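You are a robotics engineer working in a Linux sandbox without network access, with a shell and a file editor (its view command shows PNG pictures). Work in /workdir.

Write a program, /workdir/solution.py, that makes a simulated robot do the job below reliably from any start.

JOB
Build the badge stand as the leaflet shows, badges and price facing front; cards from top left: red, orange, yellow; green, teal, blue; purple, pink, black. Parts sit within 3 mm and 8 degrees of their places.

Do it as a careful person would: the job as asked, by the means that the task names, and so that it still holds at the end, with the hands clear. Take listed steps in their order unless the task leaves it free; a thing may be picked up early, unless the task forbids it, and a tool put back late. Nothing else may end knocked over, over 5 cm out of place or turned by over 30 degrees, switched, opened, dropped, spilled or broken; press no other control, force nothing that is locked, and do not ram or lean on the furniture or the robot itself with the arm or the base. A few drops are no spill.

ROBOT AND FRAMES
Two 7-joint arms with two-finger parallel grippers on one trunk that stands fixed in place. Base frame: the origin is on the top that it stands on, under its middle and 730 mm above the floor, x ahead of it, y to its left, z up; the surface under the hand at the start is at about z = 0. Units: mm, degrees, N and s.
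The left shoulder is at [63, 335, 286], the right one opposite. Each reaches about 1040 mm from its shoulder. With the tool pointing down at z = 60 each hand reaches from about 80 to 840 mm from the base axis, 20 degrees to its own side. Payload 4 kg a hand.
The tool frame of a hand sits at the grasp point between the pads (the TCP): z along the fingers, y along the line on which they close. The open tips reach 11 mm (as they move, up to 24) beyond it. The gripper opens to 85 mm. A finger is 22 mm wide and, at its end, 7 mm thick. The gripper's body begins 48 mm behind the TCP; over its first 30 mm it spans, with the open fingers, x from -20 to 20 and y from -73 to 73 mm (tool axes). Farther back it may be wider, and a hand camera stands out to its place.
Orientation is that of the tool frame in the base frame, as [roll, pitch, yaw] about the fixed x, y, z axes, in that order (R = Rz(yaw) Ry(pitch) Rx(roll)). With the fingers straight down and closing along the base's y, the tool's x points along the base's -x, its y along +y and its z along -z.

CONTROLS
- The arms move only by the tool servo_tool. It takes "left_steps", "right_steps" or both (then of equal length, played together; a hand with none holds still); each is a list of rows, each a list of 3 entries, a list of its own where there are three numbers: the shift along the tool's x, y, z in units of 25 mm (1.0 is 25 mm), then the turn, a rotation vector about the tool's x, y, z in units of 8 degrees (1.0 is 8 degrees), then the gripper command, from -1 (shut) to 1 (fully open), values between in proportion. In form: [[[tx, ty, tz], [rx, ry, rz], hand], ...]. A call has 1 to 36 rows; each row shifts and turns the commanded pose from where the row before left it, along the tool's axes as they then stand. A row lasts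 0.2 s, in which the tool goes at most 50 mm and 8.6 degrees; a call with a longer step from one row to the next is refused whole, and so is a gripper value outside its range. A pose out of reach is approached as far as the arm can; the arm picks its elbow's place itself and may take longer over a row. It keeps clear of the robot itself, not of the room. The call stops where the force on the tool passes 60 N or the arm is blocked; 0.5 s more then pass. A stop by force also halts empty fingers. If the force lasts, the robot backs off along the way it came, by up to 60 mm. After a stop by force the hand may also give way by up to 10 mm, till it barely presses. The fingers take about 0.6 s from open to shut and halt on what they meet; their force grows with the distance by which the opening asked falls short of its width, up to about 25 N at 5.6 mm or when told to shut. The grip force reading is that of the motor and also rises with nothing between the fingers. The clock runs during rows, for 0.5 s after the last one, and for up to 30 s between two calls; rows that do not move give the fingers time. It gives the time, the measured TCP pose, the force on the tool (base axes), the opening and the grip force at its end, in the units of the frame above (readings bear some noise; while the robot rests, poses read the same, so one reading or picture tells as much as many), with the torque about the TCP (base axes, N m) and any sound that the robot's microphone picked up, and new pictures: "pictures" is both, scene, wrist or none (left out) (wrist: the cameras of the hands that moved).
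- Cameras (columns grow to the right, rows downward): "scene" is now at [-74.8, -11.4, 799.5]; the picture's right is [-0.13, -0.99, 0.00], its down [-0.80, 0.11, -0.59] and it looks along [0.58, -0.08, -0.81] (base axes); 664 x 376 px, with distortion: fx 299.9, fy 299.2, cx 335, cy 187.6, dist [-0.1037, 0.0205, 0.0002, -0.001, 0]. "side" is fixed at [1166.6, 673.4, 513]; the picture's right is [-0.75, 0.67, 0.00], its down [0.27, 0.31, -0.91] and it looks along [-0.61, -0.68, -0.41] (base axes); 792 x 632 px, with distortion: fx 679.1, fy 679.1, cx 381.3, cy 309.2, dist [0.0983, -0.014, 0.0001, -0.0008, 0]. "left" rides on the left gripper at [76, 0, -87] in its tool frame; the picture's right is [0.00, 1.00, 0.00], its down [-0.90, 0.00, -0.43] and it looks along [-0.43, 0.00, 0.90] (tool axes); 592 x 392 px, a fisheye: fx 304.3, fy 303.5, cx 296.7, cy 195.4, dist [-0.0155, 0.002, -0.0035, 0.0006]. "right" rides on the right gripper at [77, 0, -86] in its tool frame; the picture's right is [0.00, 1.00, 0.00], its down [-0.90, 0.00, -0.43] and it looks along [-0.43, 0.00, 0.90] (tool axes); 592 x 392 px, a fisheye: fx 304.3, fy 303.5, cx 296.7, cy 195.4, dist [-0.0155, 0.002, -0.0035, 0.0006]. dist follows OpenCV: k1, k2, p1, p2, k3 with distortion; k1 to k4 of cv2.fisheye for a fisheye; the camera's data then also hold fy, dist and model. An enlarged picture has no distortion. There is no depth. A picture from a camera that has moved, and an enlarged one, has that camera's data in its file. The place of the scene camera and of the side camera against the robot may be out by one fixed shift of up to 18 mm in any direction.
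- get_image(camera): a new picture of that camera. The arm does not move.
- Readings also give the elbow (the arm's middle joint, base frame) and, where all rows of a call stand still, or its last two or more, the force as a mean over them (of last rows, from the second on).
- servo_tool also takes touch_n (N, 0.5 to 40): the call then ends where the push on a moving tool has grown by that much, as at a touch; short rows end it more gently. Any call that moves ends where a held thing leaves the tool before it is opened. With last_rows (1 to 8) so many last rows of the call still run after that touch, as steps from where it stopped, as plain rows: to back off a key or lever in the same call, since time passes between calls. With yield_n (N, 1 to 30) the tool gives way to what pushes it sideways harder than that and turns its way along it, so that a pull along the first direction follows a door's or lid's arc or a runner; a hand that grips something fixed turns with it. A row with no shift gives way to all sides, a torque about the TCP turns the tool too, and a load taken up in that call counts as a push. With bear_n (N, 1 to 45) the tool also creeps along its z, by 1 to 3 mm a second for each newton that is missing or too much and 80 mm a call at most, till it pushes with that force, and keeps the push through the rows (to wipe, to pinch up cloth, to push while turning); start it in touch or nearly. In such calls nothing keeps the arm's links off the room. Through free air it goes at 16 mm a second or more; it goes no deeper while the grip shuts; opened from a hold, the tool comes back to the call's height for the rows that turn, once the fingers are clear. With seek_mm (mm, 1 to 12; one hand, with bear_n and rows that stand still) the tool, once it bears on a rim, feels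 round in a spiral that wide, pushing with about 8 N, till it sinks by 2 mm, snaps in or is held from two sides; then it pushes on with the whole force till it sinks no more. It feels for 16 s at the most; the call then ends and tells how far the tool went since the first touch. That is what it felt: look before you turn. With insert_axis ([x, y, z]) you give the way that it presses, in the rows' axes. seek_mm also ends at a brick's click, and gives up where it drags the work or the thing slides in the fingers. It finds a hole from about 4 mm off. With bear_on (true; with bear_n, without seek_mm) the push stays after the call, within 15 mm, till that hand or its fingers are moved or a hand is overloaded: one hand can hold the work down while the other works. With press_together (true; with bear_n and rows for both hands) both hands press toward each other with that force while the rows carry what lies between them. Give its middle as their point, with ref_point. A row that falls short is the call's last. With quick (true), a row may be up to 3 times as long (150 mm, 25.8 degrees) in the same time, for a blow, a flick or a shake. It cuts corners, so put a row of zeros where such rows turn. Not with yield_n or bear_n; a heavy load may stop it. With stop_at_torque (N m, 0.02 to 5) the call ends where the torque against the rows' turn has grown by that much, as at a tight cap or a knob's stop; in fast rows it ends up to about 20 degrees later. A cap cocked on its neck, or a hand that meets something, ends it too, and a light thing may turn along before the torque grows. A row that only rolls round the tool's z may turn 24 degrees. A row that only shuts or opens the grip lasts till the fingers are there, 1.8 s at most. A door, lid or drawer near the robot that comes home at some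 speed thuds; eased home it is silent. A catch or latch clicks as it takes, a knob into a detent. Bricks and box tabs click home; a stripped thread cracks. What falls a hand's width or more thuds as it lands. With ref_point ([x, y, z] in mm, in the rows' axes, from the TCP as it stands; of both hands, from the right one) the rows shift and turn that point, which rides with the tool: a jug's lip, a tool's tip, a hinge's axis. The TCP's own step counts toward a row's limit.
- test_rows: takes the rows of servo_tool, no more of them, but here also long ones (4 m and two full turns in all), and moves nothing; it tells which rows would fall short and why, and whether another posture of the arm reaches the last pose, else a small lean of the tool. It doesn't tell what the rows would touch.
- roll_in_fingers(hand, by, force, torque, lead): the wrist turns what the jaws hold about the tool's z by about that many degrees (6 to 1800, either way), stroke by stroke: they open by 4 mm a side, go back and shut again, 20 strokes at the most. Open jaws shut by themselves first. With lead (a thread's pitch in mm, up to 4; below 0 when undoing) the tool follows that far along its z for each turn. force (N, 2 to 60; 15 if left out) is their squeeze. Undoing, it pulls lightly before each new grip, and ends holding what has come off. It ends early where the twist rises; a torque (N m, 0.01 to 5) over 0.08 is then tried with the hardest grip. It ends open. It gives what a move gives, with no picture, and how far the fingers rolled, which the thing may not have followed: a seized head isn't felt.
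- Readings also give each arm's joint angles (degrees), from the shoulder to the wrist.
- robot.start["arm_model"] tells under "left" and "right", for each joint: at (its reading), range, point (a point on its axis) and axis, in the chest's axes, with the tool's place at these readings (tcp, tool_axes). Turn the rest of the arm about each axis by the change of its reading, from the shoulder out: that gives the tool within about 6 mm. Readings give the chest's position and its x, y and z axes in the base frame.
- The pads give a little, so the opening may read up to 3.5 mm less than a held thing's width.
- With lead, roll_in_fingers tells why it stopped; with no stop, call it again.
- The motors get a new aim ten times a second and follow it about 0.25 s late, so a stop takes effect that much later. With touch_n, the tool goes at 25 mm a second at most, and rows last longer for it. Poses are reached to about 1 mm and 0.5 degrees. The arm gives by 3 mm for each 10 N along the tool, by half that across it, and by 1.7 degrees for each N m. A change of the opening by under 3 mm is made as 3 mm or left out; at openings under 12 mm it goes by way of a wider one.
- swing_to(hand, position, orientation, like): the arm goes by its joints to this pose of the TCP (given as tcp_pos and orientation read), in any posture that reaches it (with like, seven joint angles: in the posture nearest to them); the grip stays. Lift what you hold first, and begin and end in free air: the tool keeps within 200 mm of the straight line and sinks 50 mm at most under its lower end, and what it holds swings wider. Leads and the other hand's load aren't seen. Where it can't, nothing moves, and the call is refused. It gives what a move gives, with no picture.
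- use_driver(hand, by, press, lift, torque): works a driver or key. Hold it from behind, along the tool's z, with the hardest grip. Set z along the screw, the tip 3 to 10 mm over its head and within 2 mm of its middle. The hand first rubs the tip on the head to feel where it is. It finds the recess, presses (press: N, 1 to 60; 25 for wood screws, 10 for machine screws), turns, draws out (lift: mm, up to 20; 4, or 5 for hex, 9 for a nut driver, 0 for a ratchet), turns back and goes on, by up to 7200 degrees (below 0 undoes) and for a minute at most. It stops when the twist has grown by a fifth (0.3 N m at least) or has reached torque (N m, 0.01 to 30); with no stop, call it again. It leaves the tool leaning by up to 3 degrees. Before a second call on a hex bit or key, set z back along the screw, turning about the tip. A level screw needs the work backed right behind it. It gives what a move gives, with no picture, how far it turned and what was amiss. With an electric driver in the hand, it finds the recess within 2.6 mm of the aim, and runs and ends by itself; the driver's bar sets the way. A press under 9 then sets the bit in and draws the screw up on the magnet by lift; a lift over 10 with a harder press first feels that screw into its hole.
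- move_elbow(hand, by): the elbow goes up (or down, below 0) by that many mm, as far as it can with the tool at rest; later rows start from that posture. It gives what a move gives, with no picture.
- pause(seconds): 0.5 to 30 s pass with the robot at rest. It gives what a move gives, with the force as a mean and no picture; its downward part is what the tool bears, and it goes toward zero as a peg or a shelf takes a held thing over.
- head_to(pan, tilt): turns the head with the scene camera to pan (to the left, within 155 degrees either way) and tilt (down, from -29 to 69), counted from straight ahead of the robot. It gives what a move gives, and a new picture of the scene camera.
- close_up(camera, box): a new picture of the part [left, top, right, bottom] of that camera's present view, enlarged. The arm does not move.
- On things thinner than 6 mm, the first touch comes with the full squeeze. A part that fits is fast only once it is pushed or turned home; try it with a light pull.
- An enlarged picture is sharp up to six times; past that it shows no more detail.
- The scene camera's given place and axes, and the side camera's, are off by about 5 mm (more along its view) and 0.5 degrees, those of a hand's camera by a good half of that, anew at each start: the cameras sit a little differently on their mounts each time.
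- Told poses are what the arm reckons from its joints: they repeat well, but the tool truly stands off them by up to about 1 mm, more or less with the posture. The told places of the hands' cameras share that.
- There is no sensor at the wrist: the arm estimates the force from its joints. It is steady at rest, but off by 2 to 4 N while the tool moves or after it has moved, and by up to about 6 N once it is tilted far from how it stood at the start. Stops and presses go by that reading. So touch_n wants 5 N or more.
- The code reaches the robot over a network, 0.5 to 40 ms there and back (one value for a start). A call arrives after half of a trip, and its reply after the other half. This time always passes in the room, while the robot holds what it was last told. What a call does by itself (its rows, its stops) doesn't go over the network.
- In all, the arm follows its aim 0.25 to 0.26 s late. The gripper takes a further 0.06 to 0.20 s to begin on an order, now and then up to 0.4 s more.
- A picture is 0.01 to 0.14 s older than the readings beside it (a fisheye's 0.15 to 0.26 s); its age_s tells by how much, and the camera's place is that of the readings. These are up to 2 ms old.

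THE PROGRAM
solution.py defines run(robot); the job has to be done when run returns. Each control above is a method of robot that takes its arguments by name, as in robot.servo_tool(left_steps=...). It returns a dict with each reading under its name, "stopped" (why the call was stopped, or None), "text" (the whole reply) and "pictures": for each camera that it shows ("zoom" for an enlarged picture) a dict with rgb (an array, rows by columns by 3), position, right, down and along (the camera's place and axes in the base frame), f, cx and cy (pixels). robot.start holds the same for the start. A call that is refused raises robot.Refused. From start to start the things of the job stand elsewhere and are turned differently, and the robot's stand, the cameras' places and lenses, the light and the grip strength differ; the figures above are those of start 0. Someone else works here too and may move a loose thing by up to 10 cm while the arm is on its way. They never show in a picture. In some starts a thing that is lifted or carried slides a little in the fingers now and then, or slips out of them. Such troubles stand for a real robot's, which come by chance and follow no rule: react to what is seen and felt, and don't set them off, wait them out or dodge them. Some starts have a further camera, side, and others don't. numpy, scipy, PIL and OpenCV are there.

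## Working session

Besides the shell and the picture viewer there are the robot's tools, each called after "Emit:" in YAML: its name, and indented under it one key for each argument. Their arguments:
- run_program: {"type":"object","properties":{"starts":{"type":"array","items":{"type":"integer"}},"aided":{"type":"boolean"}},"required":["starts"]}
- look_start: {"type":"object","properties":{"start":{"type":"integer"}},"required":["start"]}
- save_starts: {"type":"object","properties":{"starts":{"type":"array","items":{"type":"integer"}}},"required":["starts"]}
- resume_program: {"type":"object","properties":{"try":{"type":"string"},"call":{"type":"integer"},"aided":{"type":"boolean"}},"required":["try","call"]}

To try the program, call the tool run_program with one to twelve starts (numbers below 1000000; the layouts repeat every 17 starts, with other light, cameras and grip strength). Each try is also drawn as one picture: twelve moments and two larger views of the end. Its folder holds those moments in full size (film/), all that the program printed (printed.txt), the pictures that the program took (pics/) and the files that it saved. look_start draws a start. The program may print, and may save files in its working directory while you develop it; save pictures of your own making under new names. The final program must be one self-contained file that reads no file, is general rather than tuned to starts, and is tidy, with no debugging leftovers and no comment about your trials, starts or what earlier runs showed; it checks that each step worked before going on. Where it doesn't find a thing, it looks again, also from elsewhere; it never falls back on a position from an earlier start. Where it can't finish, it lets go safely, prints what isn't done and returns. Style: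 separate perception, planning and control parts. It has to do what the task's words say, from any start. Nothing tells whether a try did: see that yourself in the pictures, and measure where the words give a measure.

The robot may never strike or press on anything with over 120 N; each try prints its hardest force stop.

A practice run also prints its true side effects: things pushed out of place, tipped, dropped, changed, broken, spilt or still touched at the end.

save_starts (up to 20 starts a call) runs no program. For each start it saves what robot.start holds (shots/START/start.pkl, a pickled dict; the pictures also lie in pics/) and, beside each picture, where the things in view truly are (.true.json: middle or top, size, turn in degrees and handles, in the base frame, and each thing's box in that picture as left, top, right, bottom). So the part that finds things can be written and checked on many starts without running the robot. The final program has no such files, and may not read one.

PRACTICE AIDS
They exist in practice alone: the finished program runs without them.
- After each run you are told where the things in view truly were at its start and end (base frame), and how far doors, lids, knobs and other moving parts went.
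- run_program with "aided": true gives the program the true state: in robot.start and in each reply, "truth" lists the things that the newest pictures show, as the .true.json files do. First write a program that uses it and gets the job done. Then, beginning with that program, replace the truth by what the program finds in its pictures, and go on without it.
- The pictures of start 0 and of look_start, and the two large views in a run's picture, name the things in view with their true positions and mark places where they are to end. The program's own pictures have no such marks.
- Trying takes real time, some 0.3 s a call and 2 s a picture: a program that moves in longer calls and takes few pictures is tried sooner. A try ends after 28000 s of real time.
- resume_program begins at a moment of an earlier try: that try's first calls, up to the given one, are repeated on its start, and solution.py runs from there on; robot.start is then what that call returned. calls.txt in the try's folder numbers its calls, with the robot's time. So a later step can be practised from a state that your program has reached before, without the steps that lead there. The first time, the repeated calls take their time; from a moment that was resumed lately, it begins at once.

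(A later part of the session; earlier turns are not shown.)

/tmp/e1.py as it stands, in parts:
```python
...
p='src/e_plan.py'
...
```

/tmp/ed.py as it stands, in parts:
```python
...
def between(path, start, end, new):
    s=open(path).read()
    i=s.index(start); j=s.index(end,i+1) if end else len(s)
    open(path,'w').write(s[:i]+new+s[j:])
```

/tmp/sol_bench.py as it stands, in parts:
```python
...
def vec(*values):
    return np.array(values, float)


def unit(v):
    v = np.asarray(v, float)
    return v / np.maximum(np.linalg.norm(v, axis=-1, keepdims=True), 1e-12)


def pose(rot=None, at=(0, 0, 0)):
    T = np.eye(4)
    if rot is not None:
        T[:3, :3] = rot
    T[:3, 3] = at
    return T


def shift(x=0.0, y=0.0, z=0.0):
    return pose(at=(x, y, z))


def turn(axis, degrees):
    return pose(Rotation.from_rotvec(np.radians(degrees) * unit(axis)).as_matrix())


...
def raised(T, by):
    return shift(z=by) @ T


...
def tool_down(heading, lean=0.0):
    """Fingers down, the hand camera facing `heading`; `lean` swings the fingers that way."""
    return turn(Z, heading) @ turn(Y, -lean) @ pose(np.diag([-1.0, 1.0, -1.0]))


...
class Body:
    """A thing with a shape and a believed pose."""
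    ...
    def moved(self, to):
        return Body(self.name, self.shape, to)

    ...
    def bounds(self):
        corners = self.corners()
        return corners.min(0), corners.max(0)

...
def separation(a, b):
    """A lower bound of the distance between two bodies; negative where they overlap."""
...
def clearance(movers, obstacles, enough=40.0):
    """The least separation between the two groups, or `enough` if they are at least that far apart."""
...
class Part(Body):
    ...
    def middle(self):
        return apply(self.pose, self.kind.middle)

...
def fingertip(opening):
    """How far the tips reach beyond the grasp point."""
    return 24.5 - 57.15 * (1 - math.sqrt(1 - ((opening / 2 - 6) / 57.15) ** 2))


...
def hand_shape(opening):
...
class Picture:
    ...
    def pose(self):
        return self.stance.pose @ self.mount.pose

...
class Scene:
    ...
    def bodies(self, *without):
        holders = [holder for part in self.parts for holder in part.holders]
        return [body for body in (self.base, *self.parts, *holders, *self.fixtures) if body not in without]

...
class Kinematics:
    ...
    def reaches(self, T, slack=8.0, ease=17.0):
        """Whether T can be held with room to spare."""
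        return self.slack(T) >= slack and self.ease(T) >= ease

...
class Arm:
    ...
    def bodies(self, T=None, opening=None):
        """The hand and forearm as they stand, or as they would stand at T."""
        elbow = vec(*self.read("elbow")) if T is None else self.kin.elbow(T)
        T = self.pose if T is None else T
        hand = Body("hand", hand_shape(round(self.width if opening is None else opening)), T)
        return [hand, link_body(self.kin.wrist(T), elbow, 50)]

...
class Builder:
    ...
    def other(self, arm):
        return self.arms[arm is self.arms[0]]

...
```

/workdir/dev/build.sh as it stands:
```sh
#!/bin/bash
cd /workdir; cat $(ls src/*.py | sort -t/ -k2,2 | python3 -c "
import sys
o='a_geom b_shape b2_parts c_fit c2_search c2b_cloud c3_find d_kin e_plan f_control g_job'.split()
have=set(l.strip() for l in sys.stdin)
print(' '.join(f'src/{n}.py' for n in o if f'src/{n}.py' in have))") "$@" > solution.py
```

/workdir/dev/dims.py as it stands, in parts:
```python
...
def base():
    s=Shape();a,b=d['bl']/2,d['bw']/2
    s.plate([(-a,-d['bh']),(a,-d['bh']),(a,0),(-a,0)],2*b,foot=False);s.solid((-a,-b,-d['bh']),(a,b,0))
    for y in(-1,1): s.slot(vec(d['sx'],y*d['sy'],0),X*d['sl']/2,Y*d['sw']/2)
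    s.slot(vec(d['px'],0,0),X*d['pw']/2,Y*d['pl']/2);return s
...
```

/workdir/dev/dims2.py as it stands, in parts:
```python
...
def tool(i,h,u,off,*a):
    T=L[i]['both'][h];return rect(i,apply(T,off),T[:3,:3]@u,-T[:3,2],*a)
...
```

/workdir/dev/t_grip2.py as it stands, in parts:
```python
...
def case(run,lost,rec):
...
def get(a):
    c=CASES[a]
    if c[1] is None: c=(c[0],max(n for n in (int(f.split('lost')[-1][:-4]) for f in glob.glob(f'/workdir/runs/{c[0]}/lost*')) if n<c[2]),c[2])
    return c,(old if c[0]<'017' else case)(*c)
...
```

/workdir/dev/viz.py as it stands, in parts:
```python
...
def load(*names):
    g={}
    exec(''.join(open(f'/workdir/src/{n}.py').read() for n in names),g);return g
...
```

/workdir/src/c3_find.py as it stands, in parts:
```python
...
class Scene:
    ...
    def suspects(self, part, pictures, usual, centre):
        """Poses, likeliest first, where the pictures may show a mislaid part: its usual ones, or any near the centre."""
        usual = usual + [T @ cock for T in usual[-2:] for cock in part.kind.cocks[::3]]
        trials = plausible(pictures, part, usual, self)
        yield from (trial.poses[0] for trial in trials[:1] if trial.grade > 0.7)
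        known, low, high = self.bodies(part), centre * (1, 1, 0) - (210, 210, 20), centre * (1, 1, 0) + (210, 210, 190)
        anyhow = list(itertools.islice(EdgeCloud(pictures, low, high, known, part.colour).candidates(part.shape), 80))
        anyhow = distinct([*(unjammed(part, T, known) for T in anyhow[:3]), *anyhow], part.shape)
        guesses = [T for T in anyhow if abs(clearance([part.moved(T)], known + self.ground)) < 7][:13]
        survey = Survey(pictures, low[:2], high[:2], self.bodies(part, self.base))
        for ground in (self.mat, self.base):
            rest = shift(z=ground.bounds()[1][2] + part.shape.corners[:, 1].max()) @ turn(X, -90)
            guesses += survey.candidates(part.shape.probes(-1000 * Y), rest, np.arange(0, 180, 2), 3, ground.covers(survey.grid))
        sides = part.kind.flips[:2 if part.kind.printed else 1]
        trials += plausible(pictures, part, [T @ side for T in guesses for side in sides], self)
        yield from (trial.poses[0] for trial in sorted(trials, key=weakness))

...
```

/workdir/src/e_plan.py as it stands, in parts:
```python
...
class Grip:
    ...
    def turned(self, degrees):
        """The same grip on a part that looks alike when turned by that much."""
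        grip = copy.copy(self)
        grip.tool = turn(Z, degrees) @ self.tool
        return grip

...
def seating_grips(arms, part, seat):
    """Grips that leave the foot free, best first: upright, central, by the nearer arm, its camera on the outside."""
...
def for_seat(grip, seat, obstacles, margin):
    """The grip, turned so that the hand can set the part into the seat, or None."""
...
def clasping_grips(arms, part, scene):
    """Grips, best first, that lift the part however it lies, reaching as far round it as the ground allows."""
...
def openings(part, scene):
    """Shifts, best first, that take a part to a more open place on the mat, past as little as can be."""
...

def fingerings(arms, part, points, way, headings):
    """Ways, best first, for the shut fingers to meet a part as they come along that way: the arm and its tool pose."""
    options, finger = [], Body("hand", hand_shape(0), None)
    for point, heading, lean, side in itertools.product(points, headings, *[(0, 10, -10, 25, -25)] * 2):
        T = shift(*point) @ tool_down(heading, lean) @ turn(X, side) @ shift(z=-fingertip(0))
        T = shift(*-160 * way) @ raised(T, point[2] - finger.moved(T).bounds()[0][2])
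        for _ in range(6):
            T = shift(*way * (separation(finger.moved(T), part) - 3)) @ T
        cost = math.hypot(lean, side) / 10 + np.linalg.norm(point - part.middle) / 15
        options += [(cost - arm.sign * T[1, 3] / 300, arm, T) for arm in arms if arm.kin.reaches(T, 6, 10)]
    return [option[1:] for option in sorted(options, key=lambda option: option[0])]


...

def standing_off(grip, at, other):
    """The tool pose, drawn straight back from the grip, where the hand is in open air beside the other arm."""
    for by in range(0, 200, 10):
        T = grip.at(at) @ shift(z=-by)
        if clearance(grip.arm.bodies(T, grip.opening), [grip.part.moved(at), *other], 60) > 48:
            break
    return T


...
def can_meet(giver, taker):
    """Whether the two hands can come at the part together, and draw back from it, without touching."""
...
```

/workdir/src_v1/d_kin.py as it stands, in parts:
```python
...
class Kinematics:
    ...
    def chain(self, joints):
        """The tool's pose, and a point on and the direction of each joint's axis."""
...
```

```bash
cd /workdir; diff src_022/e_plan.py src/e_plan.py; cat > /tmp/t5.py <<'E'
import sys;sys.path.insert(0,'/workdir/dev');sys.argv=sys.argv[:1]
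from t_grip2 import *
for a in (5,7):
    c,(B,S,p,seat)=get(a)
    print(seat.name,p.pose[:3,:3].round(2).tolist())
    for g in itertools.islice(clasping_grips(B.arms,p,S),25):
        o=B.other(g.arm)
        opts=[op for op in seating_grips([o],p,seat) if any(can_meet(g,op.turned(an)) for an in seat.kind.turns)]
        fs=[for_seat(op,seat,S.bodies(p),2.5) for op in opts]
        print(g.arm.side,g.width,g.tool[:3,3].round(),g.tool[:3,2].round(2),len(opts),sum(f is not None for f in fs))
E
python3 /tmp/t5.py
```

```text
316c316,319
<     """Poses for a part, best first, at which both grips on it can be had, each hand coming from its own side."""
---
>     """Poses for a part at which both grips on it can be had, each hand coming from its own side.
> 
>     The best are low over open ground, where a fall would do no harm.
>     """
320,327c323,332
<     options = []
<     for x, y, z, yaw, pitch, roll in itertools.product((440, 520, 600), (0, 90, -90), (230, 300, 370),
<                                                        (0, 30, -30), (0, 20, -20), (0, 15, -15)):
<         at = upright(x, y, z, yaw) @ turn(Y, pitch) @ turn(X, roll) @ centred
<         poses = [(grip.arm.kin, grip.at(at) @ shift(z=-by)) for grip in (giver, taker) for by in (0, 100)]
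<         if all(kin.slack(T) > 25 for kin, T in poses):
<             options.append((min(30, *(kin.ease(T) for kin, T in poses)) - z / 40 - (abs(yaw) + abs(roll)) / 15, at))
<     for merit, at in sorted(options, key=lambda option: -option[0])[:60]:
---
>     options, shaft = [], Body("shaft", block((-20, -20, 0), (20, 20, 300)), None)
>     for x, y, z in itertools.product((440, 520, 600), (0, 90, -90, 210, -210), (160, 230, 300, 370)):
>         here, below = [], max(0, clearance([shaft.moved(shift(x, y))], obstacles, 60)) / 4 - z / 40
>         for yaw, pitch, roll in itertools.product((0, 30, -30), (0, 20, -20), (0, 15, -15)):
>             at = upright(x, y, z, yaw) @ turn(Y, pitch) @ turn(X, roll) @ centred
>             poses = [(grip.arm.kin, grip.at(at) @ shift(z=-by)) for grip in (giver, taker) for by in (0, 100)]
>             if all(kin.slack(T) > 25 for kin, T in poses) and (ease := min(kin.ease(T) for kin, T in poses)) > 12:
>                 here.append((min(30, ease) + below - (abs(yaw) + abs(roll)) / 15, at))
>         options += sorted(here, key=lambda option: -option[0])[:3]
>     for _, at in sorted(options, key=lambda option: -option[0]):
329c334
<         if merit > 3 and clearance([*arms[0], *arms[1], giver.part.moved(at)], obstacles) > 35 and \
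---
>         if clearance([*arms[0], *arms[1], giver.part.moved(at)], obstacles) > 35 and \
price slate [[0.02, 0.01, -1.0], [-1.0, -0.0, -0.02], [-0.0, 1.0, 0.01]]
left 70 [ 0. 15. 16.] [ 0. -1.  0.] 0 0
left 70 [ 0. 15.  8.] [ 0. -1.  0.] 8 0
left 70 [ 0. 15. 14.] [ 0.   -0.99  0.13] 0 0
left 70 [ 0. 15.  6.] [ 0.   -0.99  0.13] 10 0
price slate [[-0.01, -1.0, 0.01], [0.96, -0.01, -0.29], [0.29, 0.01, 0.96]]
left 3 [ 3.  0. 28.] [-0.26  0.   -0.97] 0 0
left 3 [ 3.  0. 28.] [-0.26  0.   -0.97] 0 0
left 3 [-23.   0.  34.] [-0.26  0.   -0.97] 0 0
left 3 [-23.   0.  34.] [-0.26  0.   -0.97] 0 0
left 3 [31.  0. 28.] [-0.26  0.   -0.97] 0 0
left 3 [31.  0. 28.] [-0.26  0.   -0.97] 0 0
left 70 [ 0.  0. 40.] [ 0. -0. -1.] 0 0
left 3 [ 6.  0. 27.] [-0.5   0.   -0.87] 0 0
left 3 [ 6.  0. 27.] [-0.5   0.   -0.87] 0 0
left 3 [-0.  0. 28.] [ 0.  0. -1.] 0 0
left 70 [ 0. -4. 39.] [ 0.    0.26 -0.97] 0 0
left 3 [-22.   0.  27.] [-0.5   0.   -0.87] 0 0
left 3 [-22.   0.  27.] [-0.5   0.   -0.87] 0 0
left 3 [34.  0. 27.] [-0.5   0.   -0.87] 0 0
left 3 [34.  0. 27.] [-0.5   0.   -0.87] 0 0
left 3 [-0.  0. 28.] [ 0.  0. -1.] 0 0
left 3 [-28.   0.  38.] [ 0.  0. -1.] 0 0
left 3 [28.  0. 28.] [ 0.  0. -1.] 0 0
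left 3 [28.  0. 28.] [ 0.  0. -1.] 0 0
left 3 [-28.   0.  38.] [ 0.  0. -1.] 0 0
left 70 [ 0.  0. 40.] [ 0. -0. -1.] 0 0
left 3 [ 9.  0. 25.] [-0.71  0.   -0.71] 0 0
left 3 [ 6.  0. 31.] [-0.38  0.   -0.92] 0 0
left 3 [ 6.  0. 31.] [-0.38  0.   -0.92] 0 0
left 3 [ 9.  0. 25.] [-0.71  0.   -0.71] 0 0
```

```bash
cd /workdir; grep -h -E "FOUND|wayup" runs/022_start*/trace.txt | grep -B1 FOUND | grep -v '^--' | awk '{print}' | grep FOUND | cut -c1-170 | awk '{x=$0; print x}' | grep -E "\[ ?(2|3)[0-9][0-9]\." ; cat dev/rec.py dev/bench.py; python3 - <<'E'
import pickle,glob,numpy as np
for f in sorted(glob.glob('/workdir/runs/022_start*/seat00.pkl')):
    st=pickle.load(open(f,'rb'));print(f[-22:],[T[:3,3].round().tolist()+[T[:3,2].round(2).tolist()] for T in st['scene']['fixtures']],st['scene']['mat'][1][:3,3].round(),st['scene']['mat'][0][0][1].round())
E
```

```text
[638 t=1543]  FOUND purple card [330.71 113.45  47.01] x [ 0.05  1.   -0.  ] z [ 0.53 -0.03 -0.85] TRUE yellow badge card [519.0, 76.0, 148.0] yaw 90.0 tilt 6 z [113.0, 1
[901 t=2094]  FOUND price slate [366.39  40.92  30.1 ] x [-0.12 -0.99  0.  ] z [ 0.55 -0.07 -0.83] TRUE drilled rail [514.0, 15.0, 113.0] yaw -90.0 tilt 0 z [102.0, 124.0
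import pickle,sys,glob,numpy as np
sys.path.insert(0,'/workdir/dev');from refit import *
def scene_of(st):
    K={k.name:k for k in KIT};S=Scene.__new__(Scene);S.base=Part(BASE,st['base']);S.mistaken=[];S.parts=[]
    S.mat=boxed('mat',*st['mat']);S.ground=[S.mat,Body('table',block((-200,-1000,-40),(1200,1000,0)),np.eye(4))]
    S.fixtures=[Part(LEAFLET,T) for T in st['fixtures']]
    for k,n,T,hs,tint,por in st['parts']:
        p=Part(K[k],T);p.name,p.tint=n,tint;p.colour=None if tint is None else tint*vec(185,170,145)
        for h,H in zip(p.holders,hs): h.pose=H
        S.parts.append(p)
    for p,c in zip(S.parts,st.get('colours',())): p.colour=c
    return S
def load_rec(f):
    st=pickle.load(open(f,'rb'));S=scene_of(st['scene']);pics=[]
    for p in st['pics']:
        q=Picture(p['data'],Body('m',None,p['mount']),[boxed('screen',b,T) for b,T in p['screens']]);q.stance.pose=p['stance'];pics.append(q)
    return S,S.parts[st['part']],pics,st
def recs(run): return sorted(glob.glob(f'/workdir/runs/{run}/rec*.pkl'),key=lambda f:int(f.split('rec')[-1][:-4]))
import sys,time,re;sys.path.insert(0,'/workdir/dev');from rec import *
# first look of every loss in a run: rank of the true place among the suspects
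def cases(run):
    for d in sorted(glob.glob(f'/workdir/runs/{run}*')):
        L=open(d+'/trace.txt').read().splitlines();rs=recs(d.split('/')[-1])
        for i,l in enumerate(L):
            if 'LOOKING' in l:
                c=int(l[1:].split()[0]);f=next((r for r in rs if int(r.split('rec')[-1][:-4])>c),None)
                if f: yield f
only=sys.argv[2].split(',') if len(sys.argv)>2 else ['']
for f in cases(sys.argv[1]):
    S,p,pics,st=load_rec(f)
    if not any(o in p.name or o in f for o in only): continue
    key={'cheek':'cheek','dowel':'dowel','header':'header'}.get(p.name,p.name.replace(' card',' badge'))
    tr=[np.array(v['centre']) for k,v in st['truth'].items() if key in k]
    t=time.time();out=[]
    import itertools
    for T in itertools.islice(distinct(S.suspects(p,pics,st['usual'],st['region']),p.shape),3):
        m=apply(T,p.kind.middle);out.append(m)
    print(f[14:],p.name,f'{time.time()-t:.0f}s',[x.round().astype(int).tolist() for x in tr],'|',*[('*' if tr and min(np.linalg.norm(m-x) for x in tr)<6 else '')+str(m.round().astype(int).tolist()).replace(' ','') for m in out[:6]],flush=True)
022_start56/seat00.pkl [[362.0, -109.0, 4.0, [-0.49, 0.08, 0.87]]] [599.  14.   0.] [163. 368.   4.]
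022_start57/seat00.pkl [[373.0, -74.0, 4.0, [-0.48, 0.09, 0.87]]] [600.  15.   0.] [162. 367.   4.]
022_start58/seat00.pkl [[382.0, -146.0, 4.0, [-0.49, 0.02, 0.87]]] [600.  15.   0.] [367. 162.   4.]
022_start59/seat00.pkl [[411.0, -73.0, 4.0, [-0.49, 0.01, 0.87]]] [601.  15.   0.] [367. 163.   4.]
022_start60/seat00.pkl [[348.0, -61.0, 4.0, [-0.48, 0.03, 0.87]]] [600.  34.   0.] [348. 162.   4.]
022_start61/seat00.pkl [[354.0, -87.0, 3.0, [-0.49, 0.03, 0.87]]] [600.  14.   0.] [368. 162.   4.]
022_start62/seat00.pkl [[364.0, -119.0, 4.0, [-0.49, 0.06, 0.87]]] [600.  15.   0.] [367. 162.   4.]
022_start63/seat00.pkl [[365.0, -57.0, 4.0, [-0.49, 0.01, 0.87]]] [600.  15.   0.] [163. 368.   4.]
```

View /workdir/start0/pics/000_side.png

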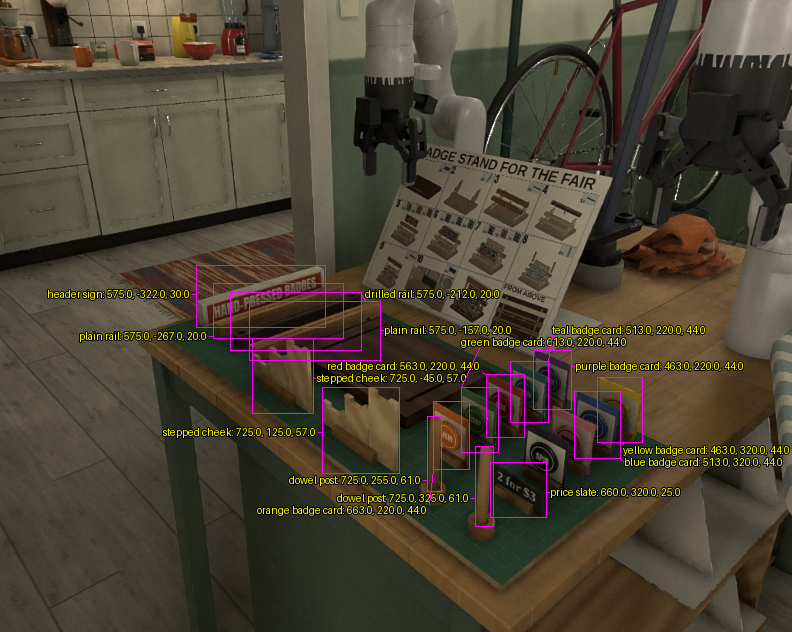

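```bash
cd /workdir; python3 - <<'E'
import sys
sys.path.insert(0,'/workdir/dev');from ed import *
sub('src/c3_find.py','''        guesses = [T for T in anyhow if abs(clearance([part.moved(T)], known + self.ground)) < 7][:13]
''','''        supports = self.bodies(part, *self.fixtures) + self.ground
        guesses = [T for T in anyhow if abs(clearance([part.moved(T)], supports)) < 7][:13]
''',1)
E
dev/build.sh dev/trace.py; ls runs/022_start61 | grep -E "lost|rec"; grep -n -E "LOOKING|FOUND|TROUBLE|SHOVE" runs/022_start61/trace.txt | cut -c1-220 | head -20
```

```text
lost109.pkl
lost345.pkl
lost403.pkl
lost447.pkl
lost650.pkl
lost726.pkl
rec127.pkl
rec364.pkl
rec422.pkl
rec466.pkl
rec668.pkl
rec741.pkl
75:[109 t=259]  LOOKING for plain rail [606.85  13.87  74.02] lost109
81:[141 t=339]  FOUND plain rail [605.47  13.41  53.43] x [ 0.  1. -0.] z [-0.  0.  1.] TRUE plain rail [606.0, 14.0, 53.0] yaw -90.0 tilt 0 z [42.0, 64.0]
227:[345 t=667]  LOOKING for teal card [539.84  96.37 205.16] lost345
236:[378 t=788]  FOUND teal card [578.11  60.31  92.8 ] x [ 0.2   0.95 -0.23] z [ 0.64 -0.3  -0.71] TRUE teal badge card [577.0, 61.0, 91.0] yaw 78.0 tilt 135 z [58.0, 125.0]
254:[403 t=859] TROUBLE in reach Mislaid the teal card slipped out of the fingers
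255:[403 t=859] TROUBLE in show Mislaid the teal card slipped out of the fingers
256:[403 t=859] TROUBLE in rescue Mislaid the teal card slipped out of the fingers
257:[403 t=859]  LOOKING for teal card [511.01  53.22 281.69] lost403
262:[434 t=964]  FOUND teal card [523.47  11.32  29.44] x [ 1.   -0.04 -0.  ] z [ 0.04  1.   -0.  ] TRUE teal badge card [524.0, 12.0, 32.0] yaw -2.0 tilt 90 z [29.0, 35.0]
270:[447 t=998]  LOOKING for orange card [512.91  13.61 112.63] lost447
280:[482 t=1100]  FOUND orange card [509.29  13.74 147.91] x [-0.  1. -0.] z [-0.11  0.    0.99] TRUE orange badge card [512.0, 15.0, 148.0] yaw 90.0 tilt 6 z [113.0, 183.0]
327:[527 t=1179]  SHOVE teal card
328:[527 t=1179] TROUBLE in rescue Trouble there is no grip for the teal card
329:[527 t=1179] TROUBLE in fill Trouble there is no grip for the teal card
332:[529 t=1216]  SHOVE teal card
333:[529 t=1216] TROUBLE in rescue Trouble there is no grip for the teal card
334:[529 t=1216] TROUBLE in fill Trouble there is no grip for the teal card
394:[590 t=1341]  SHOVE teal card
395:[590 t=1341] TROUBLE in rescue Trouble there is no grip for the teal card
396:[590 t=1341] TROUBLE in fill Trouble there is no grip for the teal card
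```

```bash
cd /workdir; cat > /tmp/t6.py <<'E'
import sys;sys.path.insert(0,'/workdir/dev');sys.argv=sys.argv[:1]
from t_grip2 import *
B,S,p,seat=case('022_start61',403,422)
print(p.pose.round(2),p.bounds(),[ (s.name) for s in B.seats if s.part])
t=time.time();ops=openings(p,S);print([o.round().tolist() for o in ops[:12]],time.time()-t)
obs=S.bodies(p)
for lean in (0,10,25,35,45):
  for x in (497,502,510):
    row=[]
    for heading in (0,90,180,270):
        T=shift(x,11,30+3)@turn(Y,-lean)@tool_down(heading)@shift(z=-fingertip(0))
        row.append([(round(clearance(a.bodies(T,0),obs),0),a.kin.reaches(T,4,6)) for a in B.arms])
    print(lean,x,row)
E
python3 /tmp/t6.py | sed 's/np.float64//g; s/np.True_/T/g; s/np.False_/F/g'
```

```text
[[  1.     0.02   0.04 522.27]
 [ -0.04  -0.01   1.   -23.53]
 [  0.02  -1.    -0.01  30.77]
 [  0.     0.     0.     1.  ]] (array([494.28, -24.65,  28.55]), array([553.07,  47.54,  37.73])) ['left cheek', 'right cheek', 'low rail', 'middle rail', 'top rail', 'red card', 'orange card', 'yellow card', 'green card']
[[-40.0, 0.0, 0.0], [-39.0, -10.0, 0.0], [-39.0, 10.0, 0.0], [-35.0, -20.0, 0.0], [-35.0, 20.0, 0.0], [-28.0, -28.0, 0.0], [-28.0, 28.0, 0.0], [-20.0, -35.0, 0.0], [-20.0, 35.0, 0.0], [-10.0, -39.0, 0.0], [-10.0, 39.0, 0.0], [-53.0, 53.0, 0.0]] 0.5407698154449463
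0 497 [[((-20.0), T), ((-20.0), T)], [((-27.0), T), ((-27.0), T)], [((-20.0), T), ((-20.0), T)], [((-27.0), T), ((-27.0), T)]]
0 502 [[((-25.0), T), ((-25.0), T)], [((-32.0), T), ((-32.0), T)], [((-25.0), T), ((-25.0), T)], [((-32.0), T), ((-32.0), T)]]
0 510 [[((-25.0), T), ((-25.0), T)], [((-40.0), T), ((-40.0), T)], [((-25.0), T), ((-25.0), T)], [((-40.0), T), ((-40.0), T)]]
10 497 [[((-19.0), T), ((-19.0), T)], [((-18.0), T), ((-18.0), T)], [((-4.0), T), ((-4.0), T)], [((-18.0), T), ((-18.0), T)]]
10 502 [[((-16.0), T), ((-16.0), T)], [((-19.0), T), ((-19.0), T)], [((-8.0), T), ((-8.0), T)], [((-19.0), T), ((-19.0), T)]]
10 510 [[((-16.0), T), ((-16.0), T)], [((-27.0), T), ((-27.0), T)], [((-16.0), T), ((-16.0), T)], [((-27.0), T), ((-27.0), T)]]
25 497 [[((-1.0), T), ((-1.0), T)], [((-16.0), T), ((-16.0), F)], [((-20.0), T), ((-20.0), T)], [((-16.0), F), ((-16.0), T)]]
25 502 [[((-1.0), T), ((-1.0), T)], [((-17.0), T), ((-17.0), F)], [((-18.0), T), ((-18.0), T)], [((-17.0), F), ((-17.0), T)]]
25 510 [[((-1.0), T), ((-1.0), T)], [((-17.0), T), ((-17.0), F)], [((-10.0), T), ((-10.0), T)], [((-17.0), F), ((-17.0), T)]]
35 497 [[((-2.0), T), ((-2.0), T)], [((-2.0), T), ((-2.0), T)], [((-2.0), T), ((-2.0), T)], [((-2.0), T), ((-2.0), T)]]
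35 502 [[((-2.0), T), ((-2.0), T)], [((-7.0), T), ((-7.0), T)], [((-5.0), T), ((-5.0), T)], [((-7.0), T), ((-7.0), T)]]
35 510 [[((-2.0), T), ((-2.0), T)], [((-15.0), T), ((-15.0), T)], [((-11.0), T), ((-11.0), T)], [((-15.0), T), ((-15.0), T)]]
45 497 [[((-39.0), T), ((-37.0), T)], [((-39.0), T), ((-37.0), T)], [((-39.0), F), ((-37.0), T)], [((-39.0), T), ((-37.0), T)]]
45 502 [[((-34.0), T), ((-33.0), T)], [((-34.0), T), ((-33.0), T)], [((-34.0), T), ((-33.0), T)], [((-34.0), T), ((-33.0), T)]]
45 510 [[((-27.0), T), ((-26.0), T)], [((-27.0), T), ((-26.0), T)], [((-27.0), T), ((-26.0), T)], [((-27.0), T), ((-26.0), T)]]
```

```bash
cd /workdir; python3 - <<'E'
import sys
sys.path.insert(0,'/workdir/dev');from ed import *
between('src/e_plan.py','def fingerings(','def standing_off(','''def fingerings(arms, part, points, way, headings, obstacles):
    """Ways, best first, for the shut fingers to meet a part as they come along that way: the arm and its tool pose."""
    options, finger = [], Body("hand", hand_shape(0), None)
    for point, heading, lean, side in itertools.product(points, headings, *[(0, 10, -10, 25, -25, 35, -35)] * 2):
        T = shift(*point) @ tool_down(heading, lean) @ turn(X, side) @ shift(z=-fingertip(0))
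        T = shift(*-160 * way) @ raised(T, point[2] - finger.moved(T).bounds()[0][2])
        for _ in range(6):
            T = shift(*way * (separation(finger.moved(T), part) - 3)) @ T
        cost = math.hypot(lean, side) / 10 + np.linalg.norm(point - part.middle) / 15
        options += [(cost - arm.sign * T[1, 3] / 300, arm, T) for arm in arms if arm.kin.reaches(T, 6, 10)]
    for _, arm, T in sorted(options, key=lambda option: option[0]):
        if clearance(arm.bodies(T, 0), obstacles, 2) >= 2:
            yield arm, T


def shoves(arms, part, scene):
    """Ways, best first, to shift a part: the arm, where it sets its shut fingers down, its step, and whether it drags.

    The fingers push the part from behind; on the smooth base they may also drag it by its top.
    """
    obstacles, low, tops = scene.bodies(part), part.bounds()[0][2], []
    if low > scene.base.bounds()[1][2] - 2:
        corners = sorted(part.corners()[:8], key=lambda corner: -corner[2])[:4]
        points = [part.middle, *(0.3 * part.middle + 0.7 * corner for corner in corners)]
        tops = list(itertools.islice(fingerings(arms, part, points, -Z, range(0, 360, 45), obstacles), 80))
    for step in openings(part, scene)[:40]:
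        headings = math.degrees(math.atan2(step[1], step[0])) + np.arange(0, 360, 90)
        behind = fingerings(arms, part, [vec(*part.middle[:2], low + 3)], unit(step), headings, obstacles)
        for (arm, T), drags in itertools.chain(zip(behind, itertools.repeat(False)), zip(tops, itertools.repeat(True))):
            way = [raised(T, 30), *(shift(*s * step) @ T for s in np.linspace(0, 1, 9)), shift(*step) @ raised(T, 30)]
            if all(clearance(arm.bodies(at, 0), obstacles, 2) >= 2 and arm.kin.reaches(at, 4, 6) for at in way):
                yield arm, T, step, drags
                break


''')
E
dev/build.sh dev/trace.py; grep -n "def standing_off" src/e_plan.py; cat > /tmp/t6.py <<'E'
import sys;sys.path.insert(0,'/workdir/dev');sys.argv=sys.argv[:1]
from t_grip2 import *
for name,(B,S,p,seat) in [('teal',case('022_start61',403,422)),*[(a,get(a)[1]) for a in (3,6,10,11)]]:
    t=time.time()
    for r in itertools.islice(shoves(B.arms,p,S),2): print(name,p.name,p.middle.round(),r[0].side,r[1][:3,3],r[1][:3,2],r[2],r[3],f'{time.time()-t:.0f}s',flush=True)
    print(name,f'done {time.time()-t:.0f}s')
E
python3 /tmp/t6.py | sed 's/np.float64//g; s/np.True_/T/g; s/np.False_/F/g'
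```

```text
309:def standing_off(grip, at, other):
teal teal card [524.  11.  30.] left [489.44 -16.45  60.75] [ 0.56  0.17 -0.81] [-34.64 -20.     0.  ] True 13s
teal teal card [524.  11.  30.] right [489.23 -12.25  60.11] [ 0.57  0.   -0.82] [-28.28 -28.28   0.  ] True 14s
teal done 14s
3 dowel [528. 176.  16.] left [595.19 175.78  36.8 ] [ 0.  0. -1.] [-40.   0.   0.] False 1s
3 dowel [528. 176.  16.] left [462.07 179.98  38.34] [-0.   -0.17 -0.98] [40.  0.  0.] False 3s
3 done 3s
6 price slate [629.  30.  31.] left [639.42  54.77  60.49] [ 0.  0. -1.] [75.  0.  0.] True 7s
6 price slate [629.  30.  31.] left [639.42  54.77  60.49] [ 0.  0. -1.] [72.44 19.41  0.  ] True 8s
6 done 8s
10 red card [580. 173.  24.] left [630.23 159.75  36.55] [ 0.  0. -1.] [-38.64  10.35   0.  ] False 3s
10 done 28s
11 cheek [795. 130.   1.] left [840.91 103.33  14.91] [ 0.37 -0.21 -0.91] [-64.95  37.5    0.  ] False 3s
11 cheek [795. 130.   1.] left [835.52  52.48  14.59] [ 0.35 -0.29 -0.89] [-60.   103.92   0.  ] False 6s
11 done 6s
```

```bash
cd /workdir; cat dev/resume.py; grep -n -E "LOOKING|FOUND|DROP" runs/022_start60/trace.txt | cut -c1-150;  grep -n -E "LOOKING|FOUND|DROP" runs/022_start58/trace.txt | cut -c1-150; grep -l "dowel is not to be seen\|no grip for the .* dowel" runs/022_*/trace.txt; tail -n 3 runs/022_*/printed.txt
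```

```text
def _resume(robot):
    import glob
    t=robot.start['t']
    sts=[_pickle.load(open(f,'rb')) for f in glob.glob('/workdir/runs/%s_*/lost*.pkl'%RESUME_RUN)]
    st=min(sts,key=lambda s:abs(s['readings']['t']-t)+np.abs(np.array(s['readings']['left_tcp_pos'])-robot.start['left_tcp_pos']).sum())
    b=_restore(robot,st);part,seat=b.scene.parts[st['lost'][0]],b.seats[st['lost'][1]]
    try:
        b.find_again(part,seat);seat.take(part);b.fill(seat)
    except Trouble as e: print(e)
    b.stand_clear();print('seated' if seat.part else 'NOT seated')
_run=_resume
RESUME_RUN='017'
73:[103 t=254]  DROP plain rail [606.7   15.01 114.95]
74:[104 t=256]  LOOKING for plain rail [606.66  15.05 103.95] lost104
80:[135 t=332]  FOUND plain rail [606.54  14.49  53.06] x [ 0.  1. -0.] z [0. 0. 1.] TRUE plain rail [606.0, 15.0, 53.0] yaw 90.0 tilt 0 z [42.0, 64.0
140:[234 t=488]  LOOKING for red card [560.04 219.52  44.85] lost234
144:[262 t=561]  FOUND red card [562.07 220.9   43.82] x [-0.  1. -0.] z [0.06 0.   1.  ] TRUE red badge card [564.0, 221.0, 44.0] yaw 90.0 tilt 4 z [
173:[292 t=623]  LOOKING for orange card [660.33 219.35  86.18] lost292
181:[322 t=701]  FOUND orange card [662.12 218.98  43.96] x [-0.  1. -0.] z [0.06 0.   1.  ] TRUE orange badge card [664.0, 219.0, 44.0] yaw 90.0 tilt
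203:[352 t=763]  DROP yellow card [474.12 259.81 249.6 ]
205:[353 t=765]  LOOKING for yellow card [474.06 259.88 214.6 ] lost353
212:[384 t=877]  FOUND yellow card [498.05 223.38  41.5 ] x [-0.  1. -0.] z [0.42 0.   0.91] TRUE yellow badge card [500.0, 224.0, 40.0] yaw 90.0 tilt
225:[407 t=954]  LOOKING for yellow card [ 489.88 -224.77   -3.6 ] lost407
232:[435 t=1057]  FOUND yellow card [ 488.82 -249.14   15.37] x [-1.    0.06 -0.  ] z [ 0.06  1.   -0.  ] TRUE yellow badge card [488.0, -249.0, 12.0]
346:[573 t=1316]  DROP purple card [587.07  -5.89 250.84]
348:[574 t=1317]  LOOKING for purple card [589.02  -7.78 215.94] lost574
368:[638 t=1543]  FOUND purple card [330.71 113.45  47.01] x [ 0.05  1.   -0.  ] z [ 0.53 -0.03 -0.85] TRUE yellow badge card [519.0, 76.0, 148.0] yaw
406:[666 t=1618]  DROP pink card [560.71 319.25 142.48]
408:[667 t=1619]  LOOKING for pink card [560.65 319.25 107.48] lost667
414:[693 t=1680]  FOUND pink card [561.99 317.46  44.  ] x [-0.  1.  0.] z [ 0.06 -0.    1.  ] TRUE price slate [660.0, 320.0, 25.0] yaw 90.0 tilt 0 z
420:[701 t=1702]  LOOKING for pink card [560.1  316.37  44.25] lost701
425:[726 t=1782]  FOUND pink card [586.06 317.65  41.63] x [-0.  1. -0.] z [0.76 0.   0.65] TRUE price slate [660.0, 320.0, 25.0] yaw 90.0 tilt 0 z [9
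540:[843 t=2087]  LOOKING for header [ 640.51 -322.3    10.27] lost843
547:[869 t=2171]  FOUND header [ 613.88 -308.77   30.  ] x [ 1.   -0.06 -0.  ] z [0. 0. 1.] TRUE header sign [613.0, -308.0, 30.0] yaw 176.0 tilt 0 z 
579:[916 t=2282]  DROP price slate [645.65  13.8   97.46]
580:[917 t=2283]  LOOKING for price slate [645.65  13.8   81.46] lost917
586:[949 t=2374]  FOUND price slate [645.11  13.77  35.98] x [-0.  1.  0.] z [ 0. -0.  1.] TRUE price slate [645.0, 14.0, 36.0] yaw 90.0 tilt 0 z [20.
64:[91 t=231]  DROP cheek [620.19  58.14 109.73]
65:[92 t=233]  LOOKING for cheek [622.94  57.3   62.32] lost92
72:[125 t=349]  FOUND cheek [620.69  60.13  76.46] x [ 0.89 -0.45  0.  ] z [-0.  0.  1.] TRUE stepped cheek [621.0, 59.0, 77.0] yaw 153.0 tilt 0 z [29
124:[214 t=512]  DROP plain rail [560.21   9.11 145.18]
125:[215 t=514]  LOOKING for plain rail [560.23   9.16 134.18] lost215
134:[248 t=630]  FOUND plain rail [558.84  11.84  90.46] x [-0.  1.  0.] z [-0.24 -0.    0.97] TRUE plain rail [559.0, 11.0, 90.0] yaw -90.0 tilt 14 z
271:[443 t=951]  DROP blue card [522.69 260.46 220.08]
273:[444 t=952]  LOOKING for blue card [522.38 260.52 185.08] lost444
280:[476 t=1068]  FOUND blue card [561.15 261.32  20.06] x [ 0.01  0.94 -0.33] z [ 1.   -0.01  0.  ] TRUE blue badge card [561.0, 260.0, 18.0] yaw 90.
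356:[572 t=1264]  DROP black card [609.9  320.57 113.33]
357:[573 t=1266]  LOOKING for black card [609.9  320.57  78.33] lost573
362:[598 t=1346]  FOUND black card [640.74 320.73  32.75] x [ 0.  1. -0.] z [0.91 0.   0.41] TRUE price slate [661.0, 320.0, 25.0] yaw 90.0 tilt 4 z [
428:[689 t=1550]  LOOKING for header [ 574.8  -320.67    9.75] lost689
435:[715 t=1633]  FOUND header [ 624.95 -316.15   29.82] x [-1. -0. -0.] z [-0.  0.  1.] TRUE header sign [625.0, -318.0, 30.0] yaw -180.0 tilt 0 z [9
runs/022_start59/trace.txt
==> runs/022_start56/printed.txt <==
the price slate was dropped for practice; looking for it
the price slate could not be passed on; looking for it
the stand is built

==> runs/022_start57/printed.txt <==
the price slate was dropped for practice; looking for it
the price slate could not be passed on; looking for it
the stand is built

==> runs/022_start58/printed.txt <==
the black card was dropped for practice; looking for it
the header is not where it was; looking for it
the stand is built

==> runs/022_start59/printed.txt <==
there is no grip for the right dowel
there is no grip for the right dowel
not done: blue card, right dowel, header

==> runs/022_start60/printed.txt <==
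there is no grip for the purple card
the price slate was dropped for practice; looking for it
not done: purple card

==> runs/022_start61/printed.txt <==
the header slipped out of the fingers; looking for it
the price slate was dropped for practice; looking for it
not done: teal card

==> runs/022_start62/printed.txt <==
there is no grip for the price slate
there is no grip for the price slate
not done: price slate

==> runs/022_start63/printed.txt <==
the dowel had to be shifted; looking for it
the dowel had to be shifted; looking for it
the stand is built
```

```bash
cd /workdir; sed -i "s/RESUME_RUN='017'/RESUME_RUN='022'/" dev/resume.py; dev/build.sh dev/trace.py dev/resume.py; grep -n -E "LOOKING|FOUND|DROP" runs/022_start59/trace.txt | cut -c1-150; grep -n -E "LOOKING|FOUND|DROP" runs/022_start62/trace.txt | cut -c1-150; ls runs | tail -30
```

```text
39:[56 t=164]  DROP cheek [646.36 -73.33 111.26]
40:[57 t=165]  LOOKING for cheek [649.54 -75.48  63.91] lost57
47:[89 t=282]  FOUND cheek [674.94 -35.35  32.25] x [ 0.82 -0.57  0.  ] z [ 0.57  0.82 -0.  ] TRUE stepped cheek [675.0, -36.0, 32.0] yaw 145.0 tilt 9
96:[159 t=415]  DROP plain rail [ 575.56 -156.28  155.96]
98:[160 t=416]  LOOKING for plain rail [ 575.54 -156.39  144.96] lost160
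104:[190 t=502]  FOUND plain rail [ 575.3  -153.85   20.01] x [ 1.   -0.03 -0.  ] z [0. 0. 1.] TRUE plain rail [575.0, -155.0, 20.0] yaw 178.0 tilt 0 
131:[241 t=591]  DROP plain rail [561.33  14.96 113.55]
132:[242 t=592]  LOOKING for plain rail [561.35  14.94 102.55] lost242
138:[273 t=666]  FOUND plain rail [560.34  15.5   85.71] x [ 0.01  1.   -0.  ] z [-0.28  0.    0.96] TRUE plain rail [560.0, 15.0, 86.0] yaw 90.0 tilt
275:[469 t=999]  DROP blue card [509.9  320.73 166.28]
277:[470 t=1001]  LOOKING for blue card [509.9  320.73 131.28] lost470
396:[672 t=1632]  DROP dowel [558.81  -7.74 268.38]
398:[673 t=1634]  LOOKING for dowel [560.44  -8.01 216.41] lost673
418:[754 t=1892]  FOUND dowel [ 402.21 -230.42    4.2 ] x [-0. -0. -1.] z [-0.02 -1.    0.  ] TRUE header sign [575.0, -322.0, 30.0] yaw 180.0 tilt 0 
60:[82 t=207]  DROP cheek [678.3   -1.41 109.93]
61:[83 t=208]  LOOKING for cheek [681.01  -2.87  62.53] lost83
70:[118 t=332]  FOUND cheek [727.63  23.29  26.81] x [ 0.52 -0.85 -0.04] z [ 0.85  0.52 -0.06] TRUE stepped cheek [728.0, 23.0, 27.0] yaw 121.0 tilt 9
261:[395 t=814]  DROP blue card [559.5   77.15 149.8 ]
262:[396 t=815]  LOOKING for blue card [558.82  77.03 114.81] lost396
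266:[429 t=902]  FOUND blue card [561.99  76.77 118.  ] x [-0.  1.  0.] z [0.1  0.   0.99] TRUE blue badge card [565.0, 77.0, 118.0] yaw 90.0 tilt 6 z
326:[495 t=1039]  DROP black card [608.8  319.24  79.59]
327:[496 t=1041]  LOOKING for black card [608.8  319.24  44.59] lost496
336:[523 t=1122]  FOUND black card [640.4  319.8   32.55] x [ 0.  1. -0.] z [0.91 0.   0.41] TRUE price slate [661.0, 320.0, 25.0] yaw 90.0 tilt 4 z [
389:[594 t=1277]  DROP dowel [598.96 179.72 206.62]
391:[595 t=1279]  LOOKING for dowel [599.14 179.63 154.62] lost595
400:[625 t=1365]  FOUND dowel [519.56 182.77  15.6 ] x [ 0.  0. -1.] z [0.99 0.16 0.  ] TRUE dowel post [520.0, 182.0, 15.0] yaw -81.0 tilt 90 z [8.0,
432:[677 t=1497]  DROP header [ 592.36 -352.67  151.33]
434:[678 t=1499]  LOOKING for header [ 592.39 -352.74  130.33] lost678
442:[705 t=1553]  FOUND header [ 592.02 -351.56   29.75] x [1.   0.05 0.  ] z [-0.  0.  1.] TRUE header sign [593.0, -353.0, 30.0] yaw -177.0 tilt 0 z
464:[751 t=1644]  DROP price slate [655.18 224.58 136.31]
466:[752 t=1646]  LOOKING for price slate [655.18 224.66 120.31] lost752
473:[779 t=1720]  FOUND price slate [655.08 188.56  33.93] x [-0.    0.95  0.32] z [-0.   -0.32  0.95] TRUE price slate [656.0, 189.0, 35.0] yaw 90.0 
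486:[800 t=1775]  LOOKING for price slate [ 460.31 -205.     19.66] lost800
511:[901 t=2094]  FOUND price slate [366.39  40.92  30.1 ] x [-0.12 -0.99  0.  ] z [ 0.55 -0.07 -0.83] TRUE drilled rail [514.0, 15.0, 113.0] yaw -90.
016_start37
016_start38
016_start40
016_start41
016_start42
016_start43
016_start44
016_start45
016_start46
016_start47
017_start48
017_start49
017_start50
017_start51
017_start52
017_start53
017_start54
017_start55
018_start51
019_start54
020_start54
021_start54
022_start56
022_start57
022_start58
022_start59
022_start60
022_start61
022_start62
022_start63
```

Emit:
resume_program:
  try: "022_start61"
  call: 403
  aided: true

```text
start 61: the program ran to its end; ended at 1011 s after 39 calls; force stops 0; side effects: none; picture: runs/023_start61/film.png
truly, at the start (base frame, mm): stepped cheek middle [725.0, -45.0, 57.0], turned 90.0 degrees; stepped cheek middle [725.0, 125.0, 57.0], turned 90.0 degrees; plain rail middle [575.0, -157.0, 20.0], turned 180.0 degrees; plain rail middle [575.0, -267.0, 20.0], turned 180.0 degrees; drilled rail middle [575.0, -212.0, 20.0], turned 180.0 degrees; dowel post middle [725.0, 255.0, 61.0], turned 90.0 degrees; dowel post middle [725.0, 325.0, 61.0], turned 90.0 degrees; header sign middle [575.0, -322.0, 30.0], turned 180.0 degrees; price slate middle [660.0, 320.0, 25.0], turned 90.0 degrees; red badge card middle [563.0, 220.0, 44.0], turned 90.0 degrees; orange badge card middle [663.0, 220.0, 44.0], turned 90.0 degrees; yellow badge card middle [463.0, 320.0, 44.0], turned 90.0 degrees; green badge card middle [613.0, 220.0, 44.0], turned 90.0 degrees; teal badge card middle [513.0, 220.0, 44.0], turned 90.0 degrees; blue badge card middle [513.0, 320.0, 44.0], turned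 90.0 degrees; purple badge card middle [463.0, 220.0, 44.0], turned 90.0 degrees
truly, at the end (base frame, mm): stepped cheek middle [560.0, -83.0, 66.0], turned -180.0 degrees; stepped cheek middle [559.0, 113.0, 66.0], turned -180.0 degrees; plain rail middle [605.0, 15.0, 53.0], turned -90.0 degrees; plain rail middle [559.0, 14.0, 83.0], turned -90.0 degrees; drilled rail middle [513.0, 15.0, 113.0], turned 90.0 degrees; dowel post middle [725.0, 255.0, 61.0], turned 90.0 degrees; dowel post middle [725.0, 325.0, 61.0], turned 90.0 degrees; header sign middle [575.0, -322.0, 30.0], turned 180.0 degrees; price slate middle [660.0, 320.0, 25.0], turned 90.0 degrees; red badge card middle [519.0, -47.0, 148.0], turned 90.0 degrees; orange badge card middle [512.0, 15.0, 148.0], turned 90.0 degrees; yellow badge card middle [519.0, 77.0, 148.0], turned 90.0 degrees; green badge card middle [565.0, -48.0, 118.0], turned 90.0 degrees; teal badge card middle [524.0, 12.0, 32.0], turned -2.0 degrees; blue badge card middle [514.0, 320.0, 44.0], turned 90.0 degrees; purple badge card middle [464.0, 220.0, 44.0], turned 90.0 degrees
the left arm finds no way
NOT seated
```

```bash
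cd /workdir; cut -c1-260 runs/023_start61/trace.txt | tail -30
```

```text
[403 t=859]  LOOKING for teal card [511.01  53.22 281.69] lost403
[422 t=904]    plausible 7 -10/0.25 -29/0.33 7/0.49 -23/0.30 -21/0.32 -19/0.33 -11/0.31 -24/0.27
[422 t=904]    plausible 7 (80, 0.75, [524.0, 11.0, 30.0]) (66, 0.7, [523.0, 12.0, 31.0]) (30, 0.81, [524.0, 11.0, 30.0]) -47/0.22 10/0.28 -4/0.32 -14/0.29 -4/0.28 -8/0.30 0/0.00 0/0.00 0/0.00 0/0.00 0/0.00 0/0.00
[435 t=971]   ELBOW right [  8.  16.  24.  84.  -6.  81. -74.] [ -9.  16.   0.  84.   0.  81. -82.]
[435 t=971]   call right stop: out of reach pos [ 479.2 -399.6  330.1] F [0.7 0.3 0. ] w 85.1
[437 t=978]    plausible 5 (88, 0.88, [524.0, 11.0, 30.0]) (65, 0.73, [524.0, 11.0, 30.0]) (49, 0.91, [524.0, 11.0, 30.0]) 88/0.88 48/0.90 65/0.73 49/0.91
[437 t=978]   wayup True [523.65  11.35  29.63] y [-0. -0. -1.] z [ 0.04  1.   -0.  ]
[437 t=978]  FOUND teal card [523.65  11.35  29.63] x [ 1.   -0.04 -0.  ] z [ 0.04  1.   -0.  ] TRUE teal badge card [524.0, 12.0, 32.0] yaw -2.0 tilt 90 z [29.0, 35.0]
[437 t=978] SEAT teal card
[437 t=978]  RESCUE
[437 t=978]  SHOVE teal card
[438 t=1000]   NOREACH left 1
[442 t=1011]   SWING left [ -9.  16.   0.  83.  -0.  81. -80.] [-10.  15.   0.  84.  -0.  80. -80.]
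[442 t=1011]   NOREACH left 1
[442 t=1011] TROUBLE in shove Trouble the left arm finds no way
[442 t=1011] TROUBLE in rescue Trouble the left arm finds no way
[442 t=1011] TROUBLE in fill Trouble the left arm finds no way
[442 t=1011] END real 183 cpu 62
```

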